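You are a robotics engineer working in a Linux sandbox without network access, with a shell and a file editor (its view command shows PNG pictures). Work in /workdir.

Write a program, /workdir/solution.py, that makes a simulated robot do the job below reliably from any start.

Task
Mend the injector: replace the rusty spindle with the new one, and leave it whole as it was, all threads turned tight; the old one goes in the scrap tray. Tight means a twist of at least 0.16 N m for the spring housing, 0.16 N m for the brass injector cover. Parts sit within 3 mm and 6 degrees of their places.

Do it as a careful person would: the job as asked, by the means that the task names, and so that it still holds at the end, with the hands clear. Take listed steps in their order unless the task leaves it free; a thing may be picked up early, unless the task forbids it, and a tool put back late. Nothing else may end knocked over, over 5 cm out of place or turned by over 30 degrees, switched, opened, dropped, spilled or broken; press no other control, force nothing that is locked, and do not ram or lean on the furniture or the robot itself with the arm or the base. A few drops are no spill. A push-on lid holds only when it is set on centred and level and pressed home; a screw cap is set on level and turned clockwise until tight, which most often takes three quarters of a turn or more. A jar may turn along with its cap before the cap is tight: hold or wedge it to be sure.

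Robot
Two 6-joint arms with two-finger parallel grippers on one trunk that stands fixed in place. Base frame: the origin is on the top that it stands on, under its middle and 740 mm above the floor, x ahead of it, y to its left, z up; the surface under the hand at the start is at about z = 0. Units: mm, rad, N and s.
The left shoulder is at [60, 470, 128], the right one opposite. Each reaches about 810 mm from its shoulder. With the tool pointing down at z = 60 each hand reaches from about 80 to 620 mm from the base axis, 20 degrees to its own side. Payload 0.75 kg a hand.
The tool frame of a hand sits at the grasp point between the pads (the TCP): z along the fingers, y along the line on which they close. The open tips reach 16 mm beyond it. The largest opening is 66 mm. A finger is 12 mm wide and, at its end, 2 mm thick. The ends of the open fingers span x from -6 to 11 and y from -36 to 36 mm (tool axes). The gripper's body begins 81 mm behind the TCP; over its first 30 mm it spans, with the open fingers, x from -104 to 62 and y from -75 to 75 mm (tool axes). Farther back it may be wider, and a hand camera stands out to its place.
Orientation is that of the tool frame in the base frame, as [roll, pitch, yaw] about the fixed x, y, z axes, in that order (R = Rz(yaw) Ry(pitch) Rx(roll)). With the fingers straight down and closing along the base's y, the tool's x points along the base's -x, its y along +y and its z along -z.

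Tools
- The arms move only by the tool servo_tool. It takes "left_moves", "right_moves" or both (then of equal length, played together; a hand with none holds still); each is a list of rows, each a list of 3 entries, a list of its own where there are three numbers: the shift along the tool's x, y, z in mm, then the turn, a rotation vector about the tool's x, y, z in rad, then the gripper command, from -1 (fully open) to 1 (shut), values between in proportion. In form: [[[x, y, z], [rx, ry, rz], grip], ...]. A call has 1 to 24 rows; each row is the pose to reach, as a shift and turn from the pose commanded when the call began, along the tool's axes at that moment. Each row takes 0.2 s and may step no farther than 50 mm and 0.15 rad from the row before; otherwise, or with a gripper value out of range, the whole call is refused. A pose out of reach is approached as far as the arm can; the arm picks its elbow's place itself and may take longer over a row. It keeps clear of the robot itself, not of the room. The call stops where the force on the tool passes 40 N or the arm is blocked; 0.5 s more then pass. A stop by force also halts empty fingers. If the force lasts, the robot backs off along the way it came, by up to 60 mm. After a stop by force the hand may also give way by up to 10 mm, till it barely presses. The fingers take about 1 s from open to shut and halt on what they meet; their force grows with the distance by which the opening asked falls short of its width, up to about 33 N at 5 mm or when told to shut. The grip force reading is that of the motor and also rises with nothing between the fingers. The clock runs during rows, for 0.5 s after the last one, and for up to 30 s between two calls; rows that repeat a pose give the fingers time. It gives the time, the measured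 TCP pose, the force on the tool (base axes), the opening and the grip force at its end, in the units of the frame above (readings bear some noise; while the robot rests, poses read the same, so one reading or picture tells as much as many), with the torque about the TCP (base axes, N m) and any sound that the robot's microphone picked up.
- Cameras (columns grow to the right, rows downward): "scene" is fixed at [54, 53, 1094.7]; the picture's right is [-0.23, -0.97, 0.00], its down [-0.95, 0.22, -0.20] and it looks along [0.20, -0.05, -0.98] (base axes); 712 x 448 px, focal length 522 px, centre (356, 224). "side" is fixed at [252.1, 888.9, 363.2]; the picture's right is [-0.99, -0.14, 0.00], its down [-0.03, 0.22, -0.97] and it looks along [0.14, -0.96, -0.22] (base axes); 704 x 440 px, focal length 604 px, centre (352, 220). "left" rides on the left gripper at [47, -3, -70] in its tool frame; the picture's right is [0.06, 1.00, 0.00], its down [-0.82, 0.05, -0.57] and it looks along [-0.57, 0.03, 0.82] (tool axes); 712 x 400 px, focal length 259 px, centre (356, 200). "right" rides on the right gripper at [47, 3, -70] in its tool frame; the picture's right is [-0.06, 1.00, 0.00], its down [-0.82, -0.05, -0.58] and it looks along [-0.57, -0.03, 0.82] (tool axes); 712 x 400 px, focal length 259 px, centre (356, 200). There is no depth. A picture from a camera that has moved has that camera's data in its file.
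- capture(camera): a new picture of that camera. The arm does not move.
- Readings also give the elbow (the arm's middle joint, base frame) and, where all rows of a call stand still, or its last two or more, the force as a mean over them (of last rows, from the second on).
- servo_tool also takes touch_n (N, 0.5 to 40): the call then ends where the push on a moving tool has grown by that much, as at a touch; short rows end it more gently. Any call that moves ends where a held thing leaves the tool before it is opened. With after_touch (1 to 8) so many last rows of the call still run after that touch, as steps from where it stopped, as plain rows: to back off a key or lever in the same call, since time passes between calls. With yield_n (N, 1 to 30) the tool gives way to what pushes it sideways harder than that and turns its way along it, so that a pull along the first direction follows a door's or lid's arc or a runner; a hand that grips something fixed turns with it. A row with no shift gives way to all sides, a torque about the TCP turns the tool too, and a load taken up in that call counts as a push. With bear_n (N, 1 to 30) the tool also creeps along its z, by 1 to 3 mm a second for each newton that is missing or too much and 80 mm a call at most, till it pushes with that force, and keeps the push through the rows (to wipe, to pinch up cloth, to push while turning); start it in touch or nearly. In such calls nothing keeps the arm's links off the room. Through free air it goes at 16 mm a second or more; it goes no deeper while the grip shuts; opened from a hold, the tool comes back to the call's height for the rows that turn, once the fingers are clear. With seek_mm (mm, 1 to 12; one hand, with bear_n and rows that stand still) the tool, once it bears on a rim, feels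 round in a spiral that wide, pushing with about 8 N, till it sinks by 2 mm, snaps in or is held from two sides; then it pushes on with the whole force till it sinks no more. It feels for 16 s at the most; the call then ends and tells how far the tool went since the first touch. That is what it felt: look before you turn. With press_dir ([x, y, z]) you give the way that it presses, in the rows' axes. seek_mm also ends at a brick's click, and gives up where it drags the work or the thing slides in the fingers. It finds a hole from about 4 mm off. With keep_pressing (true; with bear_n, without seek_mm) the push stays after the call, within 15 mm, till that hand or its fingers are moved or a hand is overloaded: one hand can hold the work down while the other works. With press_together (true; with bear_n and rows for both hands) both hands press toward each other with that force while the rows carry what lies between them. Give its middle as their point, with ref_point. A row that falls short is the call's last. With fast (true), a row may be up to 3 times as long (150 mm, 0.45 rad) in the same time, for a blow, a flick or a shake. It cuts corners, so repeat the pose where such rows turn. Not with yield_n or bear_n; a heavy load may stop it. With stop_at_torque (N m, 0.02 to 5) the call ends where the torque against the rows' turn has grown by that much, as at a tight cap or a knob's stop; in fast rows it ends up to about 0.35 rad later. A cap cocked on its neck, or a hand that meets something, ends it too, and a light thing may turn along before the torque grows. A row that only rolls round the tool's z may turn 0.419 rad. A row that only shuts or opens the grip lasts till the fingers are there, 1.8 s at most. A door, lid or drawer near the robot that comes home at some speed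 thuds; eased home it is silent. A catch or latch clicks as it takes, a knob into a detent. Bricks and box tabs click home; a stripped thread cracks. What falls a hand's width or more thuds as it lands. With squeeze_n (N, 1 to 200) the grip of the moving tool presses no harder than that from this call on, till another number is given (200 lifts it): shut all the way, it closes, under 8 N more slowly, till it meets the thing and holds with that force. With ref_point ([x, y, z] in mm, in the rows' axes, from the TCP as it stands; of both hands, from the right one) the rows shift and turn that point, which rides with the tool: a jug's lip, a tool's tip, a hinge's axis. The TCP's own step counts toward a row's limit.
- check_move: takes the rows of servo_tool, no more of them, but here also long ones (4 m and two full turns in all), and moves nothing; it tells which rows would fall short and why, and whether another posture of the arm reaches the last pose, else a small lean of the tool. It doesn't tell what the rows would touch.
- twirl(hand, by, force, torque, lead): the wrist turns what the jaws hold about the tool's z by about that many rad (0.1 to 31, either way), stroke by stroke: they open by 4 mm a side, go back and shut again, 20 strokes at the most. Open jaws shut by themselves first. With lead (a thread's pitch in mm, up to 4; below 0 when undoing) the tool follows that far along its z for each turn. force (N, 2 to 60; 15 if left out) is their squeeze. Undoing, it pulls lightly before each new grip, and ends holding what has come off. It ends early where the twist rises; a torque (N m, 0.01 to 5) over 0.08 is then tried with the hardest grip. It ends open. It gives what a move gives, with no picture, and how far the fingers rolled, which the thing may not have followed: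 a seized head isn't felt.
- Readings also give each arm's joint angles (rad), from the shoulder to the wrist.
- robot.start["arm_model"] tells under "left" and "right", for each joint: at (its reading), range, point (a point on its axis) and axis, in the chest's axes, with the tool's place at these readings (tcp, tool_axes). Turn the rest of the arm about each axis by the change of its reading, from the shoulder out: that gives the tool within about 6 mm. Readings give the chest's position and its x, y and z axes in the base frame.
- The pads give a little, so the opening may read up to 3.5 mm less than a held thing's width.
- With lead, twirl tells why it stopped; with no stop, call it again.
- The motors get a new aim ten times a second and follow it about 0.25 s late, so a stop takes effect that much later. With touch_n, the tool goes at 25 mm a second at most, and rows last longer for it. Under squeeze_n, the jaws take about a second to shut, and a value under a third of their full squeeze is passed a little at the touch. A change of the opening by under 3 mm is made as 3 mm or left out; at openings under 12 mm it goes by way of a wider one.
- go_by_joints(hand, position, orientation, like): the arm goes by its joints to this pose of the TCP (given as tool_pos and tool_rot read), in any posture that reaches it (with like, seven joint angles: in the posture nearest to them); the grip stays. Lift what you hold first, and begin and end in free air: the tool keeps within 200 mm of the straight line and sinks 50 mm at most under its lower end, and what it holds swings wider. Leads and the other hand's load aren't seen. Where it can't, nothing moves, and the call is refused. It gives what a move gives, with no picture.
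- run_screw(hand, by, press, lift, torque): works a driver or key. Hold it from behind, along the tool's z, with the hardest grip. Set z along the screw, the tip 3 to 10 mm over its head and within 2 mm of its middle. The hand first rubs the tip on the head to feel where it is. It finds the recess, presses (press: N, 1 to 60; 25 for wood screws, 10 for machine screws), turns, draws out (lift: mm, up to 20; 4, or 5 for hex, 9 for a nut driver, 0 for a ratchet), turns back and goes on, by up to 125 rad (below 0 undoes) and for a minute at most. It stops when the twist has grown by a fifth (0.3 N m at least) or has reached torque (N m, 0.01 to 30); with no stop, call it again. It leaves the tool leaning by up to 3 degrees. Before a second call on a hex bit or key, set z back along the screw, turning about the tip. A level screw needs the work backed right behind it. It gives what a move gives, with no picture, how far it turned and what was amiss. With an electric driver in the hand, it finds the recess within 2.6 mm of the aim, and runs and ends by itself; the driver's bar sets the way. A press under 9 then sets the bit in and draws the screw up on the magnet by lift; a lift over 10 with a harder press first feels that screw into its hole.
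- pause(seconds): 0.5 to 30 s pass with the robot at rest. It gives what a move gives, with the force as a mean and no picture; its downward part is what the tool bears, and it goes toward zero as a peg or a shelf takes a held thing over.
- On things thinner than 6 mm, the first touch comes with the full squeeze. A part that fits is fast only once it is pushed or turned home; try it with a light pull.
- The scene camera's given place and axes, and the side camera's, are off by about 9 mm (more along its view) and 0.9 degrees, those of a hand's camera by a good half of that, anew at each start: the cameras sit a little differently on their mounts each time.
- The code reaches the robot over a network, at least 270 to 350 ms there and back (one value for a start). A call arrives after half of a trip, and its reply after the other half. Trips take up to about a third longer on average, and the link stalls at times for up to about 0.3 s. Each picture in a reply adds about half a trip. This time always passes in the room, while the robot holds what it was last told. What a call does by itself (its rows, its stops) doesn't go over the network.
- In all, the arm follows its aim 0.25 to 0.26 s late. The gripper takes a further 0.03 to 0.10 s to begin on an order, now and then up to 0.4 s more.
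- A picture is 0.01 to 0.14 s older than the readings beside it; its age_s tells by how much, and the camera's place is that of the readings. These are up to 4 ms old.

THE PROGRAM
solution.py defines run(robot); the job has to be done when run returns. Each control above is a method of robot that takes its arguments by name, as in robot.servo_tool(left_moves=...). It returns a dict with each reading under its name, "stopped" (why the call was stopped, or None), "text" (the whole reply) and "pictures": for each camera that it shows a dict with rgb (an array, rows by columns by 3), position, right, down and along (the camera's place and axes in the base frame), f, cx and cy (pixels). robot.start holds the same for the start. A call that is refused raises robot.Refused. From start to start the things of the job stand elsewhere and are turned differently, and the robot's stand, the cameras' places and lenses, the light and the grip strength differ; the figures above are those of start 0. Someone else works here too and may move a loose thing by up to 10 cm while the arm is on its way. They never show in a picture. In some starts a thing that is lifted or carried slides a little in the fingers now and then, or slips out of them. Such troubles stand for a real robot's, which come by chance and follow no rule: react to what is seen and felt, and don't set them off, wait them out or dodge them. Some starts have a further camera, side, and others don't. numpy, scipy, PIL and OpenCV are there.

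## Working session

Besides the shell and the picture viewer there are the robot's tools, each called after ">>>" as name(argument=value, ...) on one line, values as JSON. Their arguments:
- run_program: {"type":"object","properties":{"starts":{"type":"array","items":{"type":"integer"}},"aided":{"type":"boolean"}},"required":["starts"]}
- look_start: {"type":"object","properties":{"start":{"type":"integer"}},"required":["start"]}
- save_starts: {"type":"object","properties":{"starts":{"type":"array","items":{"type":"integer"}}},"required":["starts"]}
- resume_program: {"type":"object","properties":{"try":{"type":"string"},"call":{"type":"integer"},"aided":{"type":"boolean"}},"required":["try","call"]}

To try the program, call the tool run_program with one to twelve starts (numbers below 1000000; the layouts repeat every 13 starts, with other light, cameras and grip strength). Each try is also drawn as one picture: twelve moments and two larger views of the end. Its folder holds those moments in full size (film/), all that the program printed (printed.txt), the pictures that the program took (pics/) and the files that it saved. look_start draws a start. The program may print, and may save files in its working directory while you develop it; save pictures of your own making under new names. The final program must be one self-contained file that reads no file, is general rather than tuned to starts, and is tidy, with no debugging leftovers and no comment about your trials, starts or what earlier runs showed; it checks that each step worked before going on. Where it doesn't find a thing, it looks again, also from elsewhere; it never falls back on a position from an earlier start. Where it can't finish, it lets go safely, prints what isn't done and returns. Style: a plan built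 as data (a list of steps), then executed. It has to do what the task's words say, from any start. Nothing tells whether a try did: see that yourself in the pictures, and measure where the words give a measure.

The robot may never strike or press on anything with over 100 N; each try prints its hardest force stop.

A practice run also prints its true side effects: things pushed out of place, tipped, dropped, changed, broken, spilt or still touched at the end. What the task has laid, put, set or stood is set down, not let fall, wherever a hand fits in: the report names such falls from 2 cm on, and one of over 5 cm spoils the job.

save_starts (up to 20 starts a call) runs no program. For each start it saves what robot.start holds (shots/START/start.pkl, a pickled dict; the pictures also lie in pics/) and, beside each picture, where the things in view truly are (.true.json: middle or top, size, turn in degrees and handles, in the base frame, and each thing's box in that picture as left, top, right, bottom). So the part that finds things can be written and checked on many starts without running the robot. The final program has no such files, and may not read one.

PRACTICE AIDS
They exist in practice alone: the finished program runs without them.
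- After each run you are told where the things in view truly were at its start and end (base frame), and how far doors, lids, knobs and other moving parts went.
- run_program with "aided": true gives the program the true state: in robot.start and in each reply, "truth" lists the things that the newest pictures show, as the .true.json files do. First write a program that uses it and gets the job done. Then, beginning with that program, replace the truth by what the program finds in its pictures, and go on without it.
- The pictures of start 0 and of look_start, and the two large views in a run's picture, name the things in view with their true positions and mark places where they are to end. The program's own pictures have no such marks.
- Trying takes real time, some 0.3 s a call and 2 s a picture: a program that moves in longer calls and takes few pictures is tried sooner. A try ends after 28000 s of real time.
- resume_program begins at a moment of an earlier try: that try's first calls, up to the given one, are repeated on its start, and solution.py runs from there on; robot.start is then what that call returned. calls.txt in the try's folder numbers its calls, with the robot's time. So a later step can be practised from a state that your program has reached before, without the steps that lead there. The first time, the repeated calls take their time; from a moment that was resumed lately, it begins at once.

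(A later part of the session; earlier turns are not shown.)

```bash
cd /workdir && cat src/40_things.py src/50_find.py
```

```text
# ---------------------------------------------------------------- the things

# Tints: weights of redness and blueness against the bench's wood, and the range over which the tint sets in.
PALE, LIGHT_WOOD, BLUE = (-1, 1, 0.3, 0.48), (-1, 1, 0.2, 0.34), (-1, 1, 0.75, 1.0)
RED, RUST, BRASS, BRONZE = (1, 0, 0.3, 0.45), (1, 0, 0.08, 0.22), (0, -1, 0.1, 0.35), (1, -1, 0.1, 0.3)


def rectangle(a, b, z, cut):
    """The four edges of a level rectangle with half sides a and b, without its corners."""
    return ([((cut - a, side * b, z), (a - cut, side * b, z)) for side in (1, -1)]
            + [((side * a, cut - b, z), (side * a, b - cut, z)) for side in (1, -1)])


def yawed(pose, count, span=2 * np.pi):
    return [standing(0, 0, yaw=span * k / count) @ pose for k in range(count)]


@dataclass(eq=False)
class Thing:
    """Its outline, its convex pieces, the points (core) that show its tint, and the ways it rests at the origin."""
    name: str
    shape: Shape
    pieces: list
    tint: tuple
    core: np.ndarray
    rests: list
    cell: float
    height: float

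    def middle(self, pose):
        return pose.outer([0, 0, self.height / 2])


class Part(Thing):
    """A round part of the injector, with its foot at the origin.

    seat is the foot's height when the part is in place and mouth the height where it starts to go on.  The pad
    point of the tool takes it at the first of two heights when it stands, at the second when it lies.  It lies
    with its middle at the height lying[0], tipped by the angle lying[1]."""

    def __init__(self, name, drums, rims, tint, seat, mouth, pad, holds, lying, threaded=False):
        height, widest = max(z for z, _ in rims), max(radius for _, _, radius in drums)
        core = [[0, 0, z] for low, high, _ in drums for z in np.linspace(low, high, 3)]
        core += [point for _, high, radius in drums if radius > 6 for point in ring(0.75 * radius, high, count=5)]
        tipped = about_y(-lying[1])
        super().__init__(name, Shape(widest / 11, drums, [(0, 0, z, radius) for z, radius in rims]),
                         [drum(radius, low, high) for low, high, radius in drums], tint, np.array(core),
                         [standing(0, 0)] + yawed(Pose(lying[0] * EZ - tipped[:, 2] * height / 2, tipped), 24),
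                         2.5, height)
        self.seat, self.mouth, self.pad, self.holds, self.threaded = seat, mouth, np.array(pad), holds, threaded

    def diameter(self, z):
        return 2 * max(radius for low, high, radius in self.shape.drums if low <= z <= high)

    def balls(self):
        return np.array([(0, 0, z, radius) for low, high, radius in self.shape.drums
                         for z in np.linspace(low, high, 4)])


STAND = Thing(
    "injector",
    Shape(2.5, [(61, 72, 23.6), (74, 82, 20.1), (84, 90.5, 13.8)],
          [(0, 0, 93.8, 5.6), (0, 0, 90.4, 3.3), (0, 0, 92.4, 13.7), (0, 0, 82, 20), (0, 0, 73.5, 20.2)]
          + [(x, 0, 66, 7) for x in (-42, 42)] + [(x, y, 14, 5.4) for x in (-62, 62) for y in (-37, 37)],
          rectangle(70, 44.6, 10, 4) + rectangle(56, 23.1, 61, 17)),
    [grid((-70, 70), (-45, 45), (0, 14)), grid((-56, 56), (-23, 23), (0, 66)), grid((-9, 9), (-50, 50), (52, 70)),
     drum(23.6, 60, 73), drum(20, 70, 84), drum(13.8, 80, 94)],
    RUST, grid((-50, -20, 20, 50), (-37, 37), [10]), yawed(standing(0, 0), 24, np.pi), 4.0, 94)
TRAY = Thing(
    "scrap tray", Shape(3, edges=rectangle(64.5, 49.5, 27, 10)),
    [grid((x - 3, x + 3), (-50, 50), (0, 28)) for x in (-62, 62)]
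    + [grid((-65, 65), (y - 3, y + 3), (0, 28)) for y in (-47, 47)] + [grid((-65, 65), (-50, 50), (0, 4))],
    RED, grid((-52, 0, 52), (-37, 0, 37), [15]), yawed(standing(0, 0), 24, np.pi), 4.0, 28)
BLOCK = Thing(
    "spindle block", Shape(3, circles=[(x, 0, 30, 4) for x in (-25, 25)], edges=rectangle(55, 25, 29.5, 3)),
    [grid((-55, 55), (-25, 25), (0, 30))],
    LIGHT_WOOD, grid((-48, -12, 12, 48), (-18, 18), [30]), yawed(standing(0, 0), 24, np.pi), 4.0, 30)
LEAFLET = Thing(
    "leaflet",
    Shape(8, edges=[((-210, y, z), (210, y, z)) for y, z in ((-96, 4), (57, 265))]
          + [((x, -96, 4), (x, 57, 265)) for x in (-210, 210)]),
    [np.array([(x, y, z) for x in (-210, 210) for y, z in ((-98, 0), (55, 266), (62, 266), (97, 0))])],
    PALE, np.array([(x, -96 + 153 * k, 265 * k) for x in (-195, -100, 0, 100, 195) for k in (0.06, 0.35, 0.65, 0.94)]),
    yawed(standing(0, 0), 90), 8.0, 265)
TRAY_FLOOR = 4.0
THREAD_LENGTH, THREAD_TURNS = 5.0, 3.0

WIDE_PAD, TIP_PAD = (0, 0, 3), (3, 0, 11.5)
COVER = Part("brass injector cover", [(1, 56, 23.9), (56, 77, 24.2)], [(1, 23.9), (77, 24), (80, 21.7)],
             BRASS, 74, 148, WIDE_PAD, (61, 48), (24, np.pi / 2), threaded=True)
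HOUSING = Part("spring housing", [(1.5, 61, 18.1), (61, 64, 15.6)], [(1.5, 18), (61, 18.2), (64, 15.6)],
               PALE, 84, 141, WIDE_PAD, (47, 38), (18, np.pi / 2), threaded=True)
COLLAR = Part("bronze spring collar", [(0.8, 9.4, 10.6)], [(0.8, 10.5), (10, 10.6), (9.2, 5.4)],
              BRONZE, 130, 139, TIP_PAD, (7, 5.5), (10.6, np.pi / 2))
SPRING = Part("blue pressure spring", [(1.6, 22.8, 9.7)], [(1.6, 9.6), (23.4, 9.7), (22.6, 6.1)],
              BLUE, 105, 139, TIP_PAD, (12.5, 12.5), (9.7, np.pi / 2))
RUSTY_SPINDLE, NEW_SPINDLE = (
    Part(name, [(1, 30, 3), (30.5, 40.5, 10), (40.5, 73, 4.9)],
         [(1, 2.8), (30.5, 10), (40.5, 10), (41, 4.9), (73, 4.9), (75, 3.3)],
         tint, 64, 94, TIP_PAD, (54, 37), (10.4, 1.728))
    for name, tint in (("rusty spindle", RUST), ("new spindle", PALE)))

# The robot's own trunk and arm bases.
ROBOT_PIECES = [drum(60, 0, 60), drum(48, 60, 120), np.vstack([ring(36, 120), ring(36, 640, x=-200)])] + [
    piece for y in (470, -470) for piece in (drum(120, 0, 25, 60, y), drum(70, 0, 170, 60, y))]


# ---------------------------------------------------------------- finding things

SEEN = 0.45


def is_upright(pose):
    return pose.axis[2] > 0.9


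def fit_resting(thing, pose, views, solids, slack, rounds=7):
    """Fit a thing that rests near the given pose, within about slack mm."""
    size = length(thing.shape.points - [0, 0, thing.height / 2]).max()
    yaw = 0 if isinstance(thing, Part) and is_upright(pose) else slack / size
    return fit_outline(thing.shape, pose, views, solids, Pose(thing.middle(pose), np.eye(3)),
                       [slack, slack, 0.7, 0, 0, yaw], rounds)


def tint_shown(thing, pose, views, solids):
    """The share of the thing's core that has its tint in the views."""
    places = pose.outer(thing.core)
    shown = weight = 0.0
    for view in views:
        pixels = view.project(places)
        free = sample(view.clear, pixels) * ~solids.hide(places, view.camera.p)
        shown, weight = shown + free @ sample(view.tinted(thing.tint), pixels), weight + free.sum()
    return shown / (weight + 1)


def tinted_poses(thing, views, solids, centre, radius, count):
    """Resting poses around a centre where the views agree best on the thing's tint."""
    size, corner = (int(2 * radius / thing.cell),) * 2, np.asarray(centre[:2], float) - radius
    images = [np.dstack([view.tinted(thing.tint), np.ones_like(view.clear)]) * view.uncovered(solids)[..., None]
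              for view in views]
    layers, found = {}, []
    for rest in thing.rests:
        score = 0
        for x, y, z in np.round(rest.outer(thing.core) / thing.cell).astype(int):
            if z not in layers:
                total = sum(view.plan_view(image, corner, size, thing.cell, z * thing.cell)
                            for view, image in zip(views, images))
                layers[z] = total[..., 0] / (total[..., 1] + 0.5)
            score = score + np.roll(layers[z], (-y, -x), (0, 1)) / len(thing.core)
        score = cv2.blur(score, (3, 3))
        score -= cv2.blur(score, (31, 31))
        peaks = np.argwhere((score == cv2.dilate(score, np.ones((7, 7)))) & (score > 0.04))
        found += [(score[v, u], rest.moved(np.r_[corner + thing.cell * np.array([u, v]), 0])) for v, u in peaks]
    chosen = []
    for _, pose in sorted(found, key=lambda item: -item[0]):
        alike = [other for other in chosen if length(thing.middle(pose) - thing.middle(other)) < 8 * thing.cell]
        if len(alike) < 6 and all(length(turn_of(pose.R @ other.R.T)) > 0.4 for other in alike):
            chosen.append(pose)
        if len(chosen) == count:
            break
    return chosen


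def search(thing, views, solids, centre, radius):
    """The pose in which the views show a thing within about a radius of a centre, or None."""
    def merit(fit):
        return (fit.support * fit.extent / (fit.extent + 40)
                * min(1.0, 0.4 + 3 * tint_shown(thing, fit.pose, views, solids)))

    fits = []
    for pose in tinted_poses(thing, views, solids, centre, radius, 24):
        clearest = sorted(views, key=lambda view: -len(traced(thing.shape, pose, view, solids)[0])
                          / length(view.camera.p - pose.p))
        fits.append(fit_resting(thing, pose, clearest[:4], solids, 1.5 * thing.cell, rounds=3))
    fits = [fit_resting(thing, fit.pose, views, solids, thing.cell) for fit in sorted(fits, key=merit)[-3:]]
    best = max(fits, key=merit, default=None)
    trace("search", thing.name, [(thing.middle(f.pose).round(), round(f.support, 2), round(merit(f), 2)) for f in fits])
    return best.pose if best and merit(best) > 0.4 else None


def bare_places(views, centre, radius=400, cell=2.0):
    """Points around a centre with bare bench all round them: only there do two views show the same grain."""
    size, corner = (int(2 * radius / cell),) * 2, np.asarray(centre[:2], float) - radius
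    grains = []
    for view in views:
        grey = np.log(cv2.cvtColor(view.rgb, cv2.COLOR_RGB2GRAY) + np.float32(20))
        flat = view.plan_view(cv2.GaussianBlur(grey, (0, 0), 0.7), corner, size, cell)
        grain = cv2.GaussianBlur(flat, (0, 0), 1.0) - cv2.GaussianBlur(flat, (0, 0), 4.0)
        usable = cv2.erode(view.plan_view(view.clear, corner, size, cell), np.ones((15, 15)))
        grains.append((view.camera.p, grain, usable / np.sqrt(cv2.blur(grain * grain, (13, 13)) + 1e-5)))
    agreement = np.zeros(size, np.float32)
    for (eye_a, grain_a, weight_a), (eye_b, grain_b, weight_b) in itertools.combinations(grains, 2):
        if length(eye_a - eye_b) > 80:
            agreement = np.maximum(agreement, cv2.blur(grain_a * grain_b, (13, 13)) * weight_a * weight_b)
    room = cv2.distanceTransform(cv2.medianBlur((agreement > 0.75).astype(np.uint8), 7), cv2.DIST_L2, 5) * cell
    rows, columns = np.nonzero(room[::5, ::5] > 35)
    return np.c_[corner + 5 * cell * np.c_[columns, rows], np.zeros(len(rows))], room[::5, ::5][rows, columns]
```

```bash
cd /workdir && cat dev/xh.py dev/x3.py dev/t0.py dev/t8.py dev/x2.py
```

```text
VIEWS=[]
def snap(arm,tag):
    v=arm.look()
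    VIEWS.append(dict(tag=tag,rgb=v.rgb,f=v.f,q=v.q,cam=(v.camera.p,v.camera.R),tool=(v.tool.p,v.tool.R),w=arm.width,truth=TRUTH(arm)))
    return v
def dump(): _pickle.dump(VIEWS,open('views.pkl','wb'))
def TRUTH(arm): return {t['name']:t for t in arm.reply.get('truth',[]) if 'centre' in t}
def tinfo(arm,name):
    t=TRUTH(arm).get(name)
    return None if t is None else (t['centre'],t['yaw'],t['tilt'])
def say(arm,tag,name=None):
    s=arm.side
    trace(tag,arm.reply['clock'],arm.tool.p,'F',arm.reply[s+'_ft_force'],'tw',arm.twist(),'w',arm.width,arm.reply[s+'_grip_force'],tinfo(arm,name) if name else '',[l for l in arm.reply['text'].split('\n') if not l.startswith(('right','chest','left','clock'))])
def hover(x,y,z,yaw=0,pitch=0,roll=0): return Pose(np.array([x,y,z],float),about_z(yaw)@turn([roll,0,0])@about_y(pitch)@DOWN)
def jmove(arm,goal,pace=30):
    q=arm.joints(goal); assert within_limits(q),q
    arm.follow(arm.q+(q-arm.q)*np.linspace(0,1,12)[1:,None],pace)
def survey(arm,c):
    V=[]
    for a in [(-20,60,310,0),(-20,-80,310,-0.6),(0,-100,240,-1.3),(0,0,220,-2.2),(0,0,220,-1.0,0.3),(-60,0,220,0),(0,-60,220,1.2),(0,0,240,0,0.4),(-20,0,240,0,-0.2,-0.4),(-20,130,160,-0.6)]:
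        jmove(arm,hover(c[0]+a[0],c[1]+a[1],*a[2:])); V.append(snap(arm,'survey'))
    trace(calibrate(arm,V))
    for d,v in zip(VIEWS,V): d.update(cam=(v.camera.p,v.camera.R),tool=(v.tool.p,v.tool.R))
    return V
FAN=[(-0.25,-0.3,1.55,0,1.9,0),(-0.7,-0.6,1.75,0,2.0,0),(-1.3,-0.35,1.6,0,2.1,0),(-1.35,-0.05,1.3,0,1.9,-1.0),(-1.25,0.25,0.9,0.3,1.85,-1.3),(-1.35,0.35,0.7,0,2.1,0.1),(-0.95,0.3,0.8,0,2.0,0.8),(-0.8,0.1,1.1,-0.15,1.6,1.9),(-0.45,-0.1,1.35,0.3,1.65,1.6),(-0.8,-0.2,1.45,0,2.1,0),(-0.65,-0.3,1.3,-0.4,2.1,-0.3)]
def fan(arm):
    s=np.sign(arm.shoulder[1]); V=[]
    t=arm.tool
    if t.p[2]<320: arm.glide(t.moved([0,0,320-t.p[2]]),25)
    for q in FAN:
        q=np.array(q)*[s,1,1,s,1,s]
        arm.follow(arm.q+(q-arm.q)*np.linspace(0,1,12)[1:,None],35); V.append(snap(arm,'fan '+arm.side))
    return V
def run(robot):
  try:
    arm=Arm(robot,'left'); V=fan(arm); trace(calibrate(arm,V))
    arm.follow(arm.q+(arm.home-arm.q)*np.linspace(0,1,12)[1:,None],35)
    if TRUTH(arm).get('new spindle',{'centre':[0,-100]})['centre'][1]<0:
        r=Arm(robot,'right'); V+=fan(r); trace(calibrate(r,V))
    for d,v in zip(VIEWS,V): d.update(cam=(v.camera.p,v.camera.R),tool=(v.tool.p,v.tool.R),errors=v.arm.errors,mount=(v.arm.mount.p,v.arm.mount.R))
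    _pickle.dump(robot.start,open('start.pkl','wb'))
  finally: dump()
import sys,pickle,time,numpy as np,cv2
sys.path.insert(0,'/workdir/dev')
from sol import *
class A: pass
def woodof(V):
    c=[]
    for a,b in zip(V,V[1:]+V[:1]):
        pa,pb=shared_grain(a,b)
        if len(pa): c.append(sample(cv2.blur(a.rgb,(15,15)),pa))
    return np.median(np.vstack(c),0)
def mkview(d):
    rgb=d['rgb'] if d['rgb'].ndim==3 else cv2.imdecode(d['rgb'],1)
    v=View(dict(rgb=rgb,f=d['f'],cx=rgb.shape[1]/2,cy=rgb.shape[0]/2),Pose(*d['cam']))
    v.tool=Pose(*d['tool']); v.hide_fingers(d['w']); v.tag=d['tag']; v.truth=d['truth']; v.w=d['w']; v.q=d['q']
    return v
def load(run,sel=None):
    D=pickle.load(open(f'/workdir/runs/{run}/views.pkl','rb'))
    V=[mkview(d) for d in (D if sel is None else [D[i] for i in sel])]
    a=A(); a.wood=woodof([mkview(d) for d in D[:11]])
    for v in V: v.arm=a
    return V
NOTHING=Solids([drum(1,-900,-890)])
def crop(view,items,centre,half=60,sc=4,flip=True):
    c=np.round(view.project(np.array(centre,float))).astype(int)
    M=np.array([[sc,0,-(c[0]-half)*sc],[0,sc,-(c[1]-half)*sc]],float)
    im=cv2.warpAffine(view.rgb[...,::-1].copy(),M,(int(2*half*sc),int(2*half*sc)),flags=cv2.INTER_CUBIC)
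    for k,(s,p) in enumerate(items):
        _,px,_=traced(getattr(s,'shape',s),p,view,NOTHING)
        for u in px@M[:,:2].T+M[:,2]: cv2.circle(im,(int(round(u[0])),int(round(u[1]))),1,[(0,255,0),(255,0,255),(255,255,0),(0,0,255)][k%4],-1)
    return im[::-1,::-1].copy() if flip else im
def sheet(ims,cols,out='/workdir/m0.png'):
    ims=list(ims)
    while len(ims)%cols: ims.append(np.zeros_like(ims[0]))
    cv2.imwrite(out,np.vstack([np.hstack(ims[i:i+cols]) for i in range(0,len(ims),cols)]))
def label(im,t):
    cv2.putText(im,str(t),(4,14),0,0.45,(0,255,255),1); return im
from t0 import *
ims=[]
for s in map(int,sys.argv[1:]):
    run=f'012_start{s}'; V=load(run)[:11]; T={}
    for v in V: T.update(v.truth)
    poses={}; t0=time.time(); print('==',s)
    def sol(): return Solids(ROBOT_PIECES+[p.outer(c) for t,p in poses.items() for c in t.pieces])
    for th in (LEAFLET,TRAY,STAND,BLOCK,NEW_SPINDLE):
        p=search(th,V,sol(),(300,100),500)
        nm={'injector':'brass injector cover'}.get(th.name,th.name)
        print('     truth',T[nm]['centre'],T[nm]['yaw'],T[nm]['tilt'],None if p is None else (np.degrees(np.arctan2(p.R[1,0],p.R[0,0])).round(),p.axis),round(time.time()-t0,1))
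        if p is not None: poses[th]=p
        if th is STAND: poses[COVER]=p.moved([0,0,74])
    P,room=bare_places(V,poses[STAND].p); print(len(P),time.time()-t0)
    c=poses[STAND].p[:2]-400
    st=np.array([np.where(v.plan_view(v.clear,c,(400,400),2.0)[...,None]>.99,v.plan_view(v.rgb,c,(400,400),2.0),np.nan) for v in V])
    im=np.nan_to_num(np.nanmedian(st,0)).astype(np.uint8)[...,::-1].copy()
    for p in P: cv2.circle(im,tuple(((p[:2]-c)/2).astype(int).tolist()),1,(0,255,0),-1)
    for th,p in poses.items():
        for k in th.pieces: cv2.polylines(im,[cv2.convexHull(((p.outer(k)[:,:2]-c)/2).astype(np.int32))],True,(255,0,0),1)
    ims.append(label(np.ascontiguousarray(im.transpose(1,0,2)[::-1,::-1]),s))
sheet(ims,4)
COVER=Shape('brass injector cover',[(0,78,24),(78,80,22)],[(0,0,0,24),(0,0,78,24),(0,0,80,22)])
HOUS=Shape('spring housing',[(0,62,18),(62,64,16)],[(0,0,0,18),(0,0,62,18),(0,0,64,16)])
COL=Shape('bronze spring collar',[(0,11,10.5)],[(0,0,0,10.5),(0,0,11,10.5),(0,0,11,6)],step=1.2)
SPR=Shape('blue pressure spring',[(0,25,10)],[(0,0,0,10),(0,0,25,10)],step=1.2)
SP=Shape('new spindle',[(0,32,2.8),(32,39,10),(39,75,4.5)],[(0,0,32,10),(0,0,39,10),(0,0,75,4)],step=1.2)
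RS=Shape('rusty spindle',[(0,32,2.8),(32,39,10),(39,75,4.5)],[(0,0,32,10),(0,0,39,10),(0,0,75,4)],step=1.2)
def roll(arm,a,dz=0,step=0.3,**kw):
    n=int(np.ceil(abs(a)/step)); g=float(np.clip(1-2*arm.opening/66,-1,1))
    arm.read(arm.robot.servo_tool(left_moves=[[[0,0,dz*(i+1)/n],[0,0,a*(i+1)/n],g] for i in range(n)],**kw))
    return arm.reply['stopped']
def go(arm,goal,point=(0,0,16),across=0.8):
    arm.glide(goal,20); ok=arm.settle(goal,point,across=across); trace('   settled',ok,arm.tool.outer(point)-goal.outer(point))
def unscrew(arm,A,z,shape,w):
    arm.grip(min(66,w+18))
    go(arm,hover(A[0],A[1],z+45,0)); arm.glide(hover(A[0],A[1],z,0),8); arm.settle(hover(A[0],A[1],z,0),(0,0,0))
    roll(arm,1.5)
    for k in range(8):
        arm.grip(0); roll(arm,-3,-0.6); say(arm,'stroke',shape.name)
        if k<7: arm.grip(min(66,w+14)); roll(arm,3)
    arm.grip(min(66,w+14)); roll(arm,1.5); arm.lag=np.clip(arm.lag,LAG_BACK,LAG_FORTH)
    arm.grip(0); say(arm,'shut',shape.name)
def inhand(arm,shape,held,tag):
    v=snap(arm,tag+' held '+shape.name); t=arm.tool
    F=fit_outline(shape,t@held,[v],[3,1,3,0.02,0.08,0],frame=t)
    h=t.inverse()@F.pose
    trace('   inhand',tag,shape.name,h.p,np.degrees(turn_of(h.R@held.R.T)),'from',held.p,F.support,F.extent,tinfo(arm,shape.name))
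    return h
def lift(arm,dz,pace=8):
    t=arm.tool; arm.glide(t.moved([0,0,dz]),pace); say(arm,'lifted')
def level(arm,held,p,yaw=0):
    R=about_z(yaw)@DOWN; R=swing(R@held.axis,EZ)@R
    return Pose(np.array(p,float)-R@held.p,R)
def put(arm,shape,held,p,w):
    g=level(arm,held,p)
    arm.glide(Pose(np.r_[g.p[:2],max(arm.tool.p[2],g.p[2]+40)],g.R),20); arm.glide(g.moved([0,0,12]),15); arm.settle(g.moved([0,0,12]),held.p,1.5,2)
    held=inhand(arm,shape,held,'low')
    arm.glide(arm.tool.moved([0,0,-16]),2,free=False); say(arm,'down',shape.name); trace('   foot',arm.tool.outer(held.p))
    foot=arm.tool.outer(held.p)
    arm.grip(min(66,w+16)); say(arm,'open',shape.name); arm.lag=np.clip(arm.lag,LAG_BACK,LAG_FORTH)
    lift(arm,40); arm.grip(66)
    v=snap(arm,'parked '+shape.name); F=fit_outline(shape,standing(*foot[:2]),[v],[3,3,0,0,0,0]); trace('   parked',F.pose.p,F.support,tinfo(arm,shape.name))
    arm.glide(hover(*arm.tool.p[:2],230),25)
    return F.pose
def pick(arm,shape,pose,z,w,dx=2.0):
    x,y=pose.p[:2]; arm.grip(66)
    arm.glide(hover(x,y,max(arm.tool.p[2],z+60)),25); V=[]
    for yaw in (-1.0,0.6,0):
        arm.glide(hover(x,y,z+45,yaw),25); V.append(snap(arm,'before '+shape.name))
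    F=fit_outline(shape,pose,V,[3,3,1,0,0,0]); trace('   seen',shape.name,F.pose.p,F.support,tinfo(arm,shape.name)); pose=F.pose
    x,y=pose.p[:2]; arm.grip(min(66,w+16))
    g=hover(x+dx,y,z); arm.glide(g,8); arm.settle(g,(0,0,10)); trace('   at',arm.tool.p-g.p)
    t=arm.tool
    arm.grip(0); say(arm,'shut',shape.name)
    h=arm.tool.inverse()@pose; h.p[1]=0
    return h
def insert(arm,shape,held,A,mouth,seat,w):
    g=level(arm,held,[A[0],A[1],mouth+6])
    arm.glide(Pose(np.r_[arm.tool.p[:2],g.p[2]+25],arm.tool.R),20); arm.glide(g.moved([0,0,25]),20); arm.glide(g,8)
    held=inhand(arm,shape,held,'over')
    g=level(arm,held,[A[0],A[1],mouth+3]); ok=arm.settle(g,held.p,0.6); trace('   settled',ok,arm.tool.outer(held.p)-g.outer(held.p))
    snap(arm,'aligned '+shape.name)
    for z in list(np.arange(mouth-3,seat,-8))+[seat-3]:
        arm.glide(level(arm,held,[A[0],A[1],z]),2); trace('   want',z,'foot',arm.tool.outer(held.p)-[A[0],A[1],0],arm.reply['left_ft_force'],tinfo(arm,shape.name))
        if arm.tool.outer(held.p)[2]>z+7: break
    snap(arm,'inserted '+shape.name)
    return held
def leave(arm,shape,w,A):
    arm.grip(min(66,w+16)); say(arm,'open',shape.name); arm.glide(hover(A[0],A[1],185),8); arm.grip(66); snap(arm,'fitted '+shape.name); say(arm,'left',shape.name)
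def screw(arm,shape,w):
    roll(arm,-1.5); say(arm,'back',shape.name)
    for k in range(9):
        s=roll(arm,3,0.6,step=0.15,stop_at_torque=0.2); say(arm,'stroke',shape.name)
        if s: break
        arm.grip(min(66,w+14)); roll(arm,-3,-0.4); arm.grip(0)
    arm.read(arm.robot.pause(seconds=1)); say(arm,'pause',shape.name)
    arm.lag=np.clip(arm.lag*0,LAG_BACK,LAG_FORTH)
def run(robot):
  try:
    arm=Arm(robot,'left'); c=TRUTH(arm)['brass injector cover']['centre']; s=TRUTH(arm)['new spindle']['centre']
    V=survey(arm,c)
    F=fit_outline(COVER,standing(c[0],c[1],74),V,[6,6,2,0,0,0]); A=F.pose.p; trace('axis',A,F.support,c)
    S=fit_outline(SP,standing(s[0]+A[0]-c[0],s[1]+A[1]-c[1],0),V,[4,4,0,0,0,0]).pose
    P={}
    jmove(arm,hover(A[0]-20,A[1]+130,230))
    for shape,z,w,foot,up,spot in ((COVER,138,48,79,85,(60,150)),(HOUS,134,36,89,70,(-20,150))):
        unscrew(arm,A,z+3,shape,w)
        held=arm.tool.inverse()@standing(A[0],A[1],foot); held=inhand(arm,shape,held,'seat')
        lift(arm,up,6); held=inhand(arm,shape,held,'up')
        P[shape]=put(arm,shape,held,[A[0]+spot[0],A[1]+spot[1],0],w)
    for shape,z,w,foot,up,spot in ((COL,149,21,130,30,(-90,150)),(SPR,130,20,105,55,(-120,80))):
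        held=pick(arm,shape,standing(A[0],A[1],foot),z,w)
        lift(arm,up,6); held=inhand(arm,shape,held,'up')
        P[shape]=put(arm,shape,held,[A[0]+spot[0],A[1]+spot[1],0],w)
    held=pick(arm,RS,standing(A[0],A[1],64),132,10); lift(arm,55,6); held=inhand(arm,RS,held,'up')
    arm.glide(hover(A[0]-10,A[1]+15,200),10); arm.glide(hover(A[0]-100,A[1]-10,200),20)
    put(arm,RS,held,[A[0]-130,A[1]-20,0],10)
    for yaw,pitch,z in ((0,0,140),(1,0,140),(-1,0,140),(-2,0,140),(0,-0.4,140),(0,0.5,140)):
        arm.glide(hover(A[0],A[1],z,yaw,pitch),25); snap(arm,'bore')
    arm.glide(hover(A[0],A[1],200),25)
    held=pick(arm,SP,S,68,10); lift(arm,30,6); held=inhand(arm,SP,held,'up')
    insert(arm,SP,held,A,96,64,10); leave(arm,SP,10,A)
    for shape,z,w,mouth,seat in ((SPR,25,20,139,105),(COL,19,21,139,130)):
        held=pick(arm,shape,P[shape],z,w); lift(arm,30,6); held=inhand(arm,shape,held,'up')
        insert(arm,shape,held,A,mouth,seat,w); leave(arm,shape,w,A)
    for shape,z,w,mouth,seat in ((HOUS,50,36,141,89),(COVER,64,48,148,79)):
        held=pick(arm,shape,P[shape],z,w,0); lift(arm,30,6); held=inhand(arm,shape,held,'up')
        insert(arm,shape,held,A,mouth,seat,w); screw(arm,shape,w); leave(arm,shape,w,A)
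  finally: dump()
```

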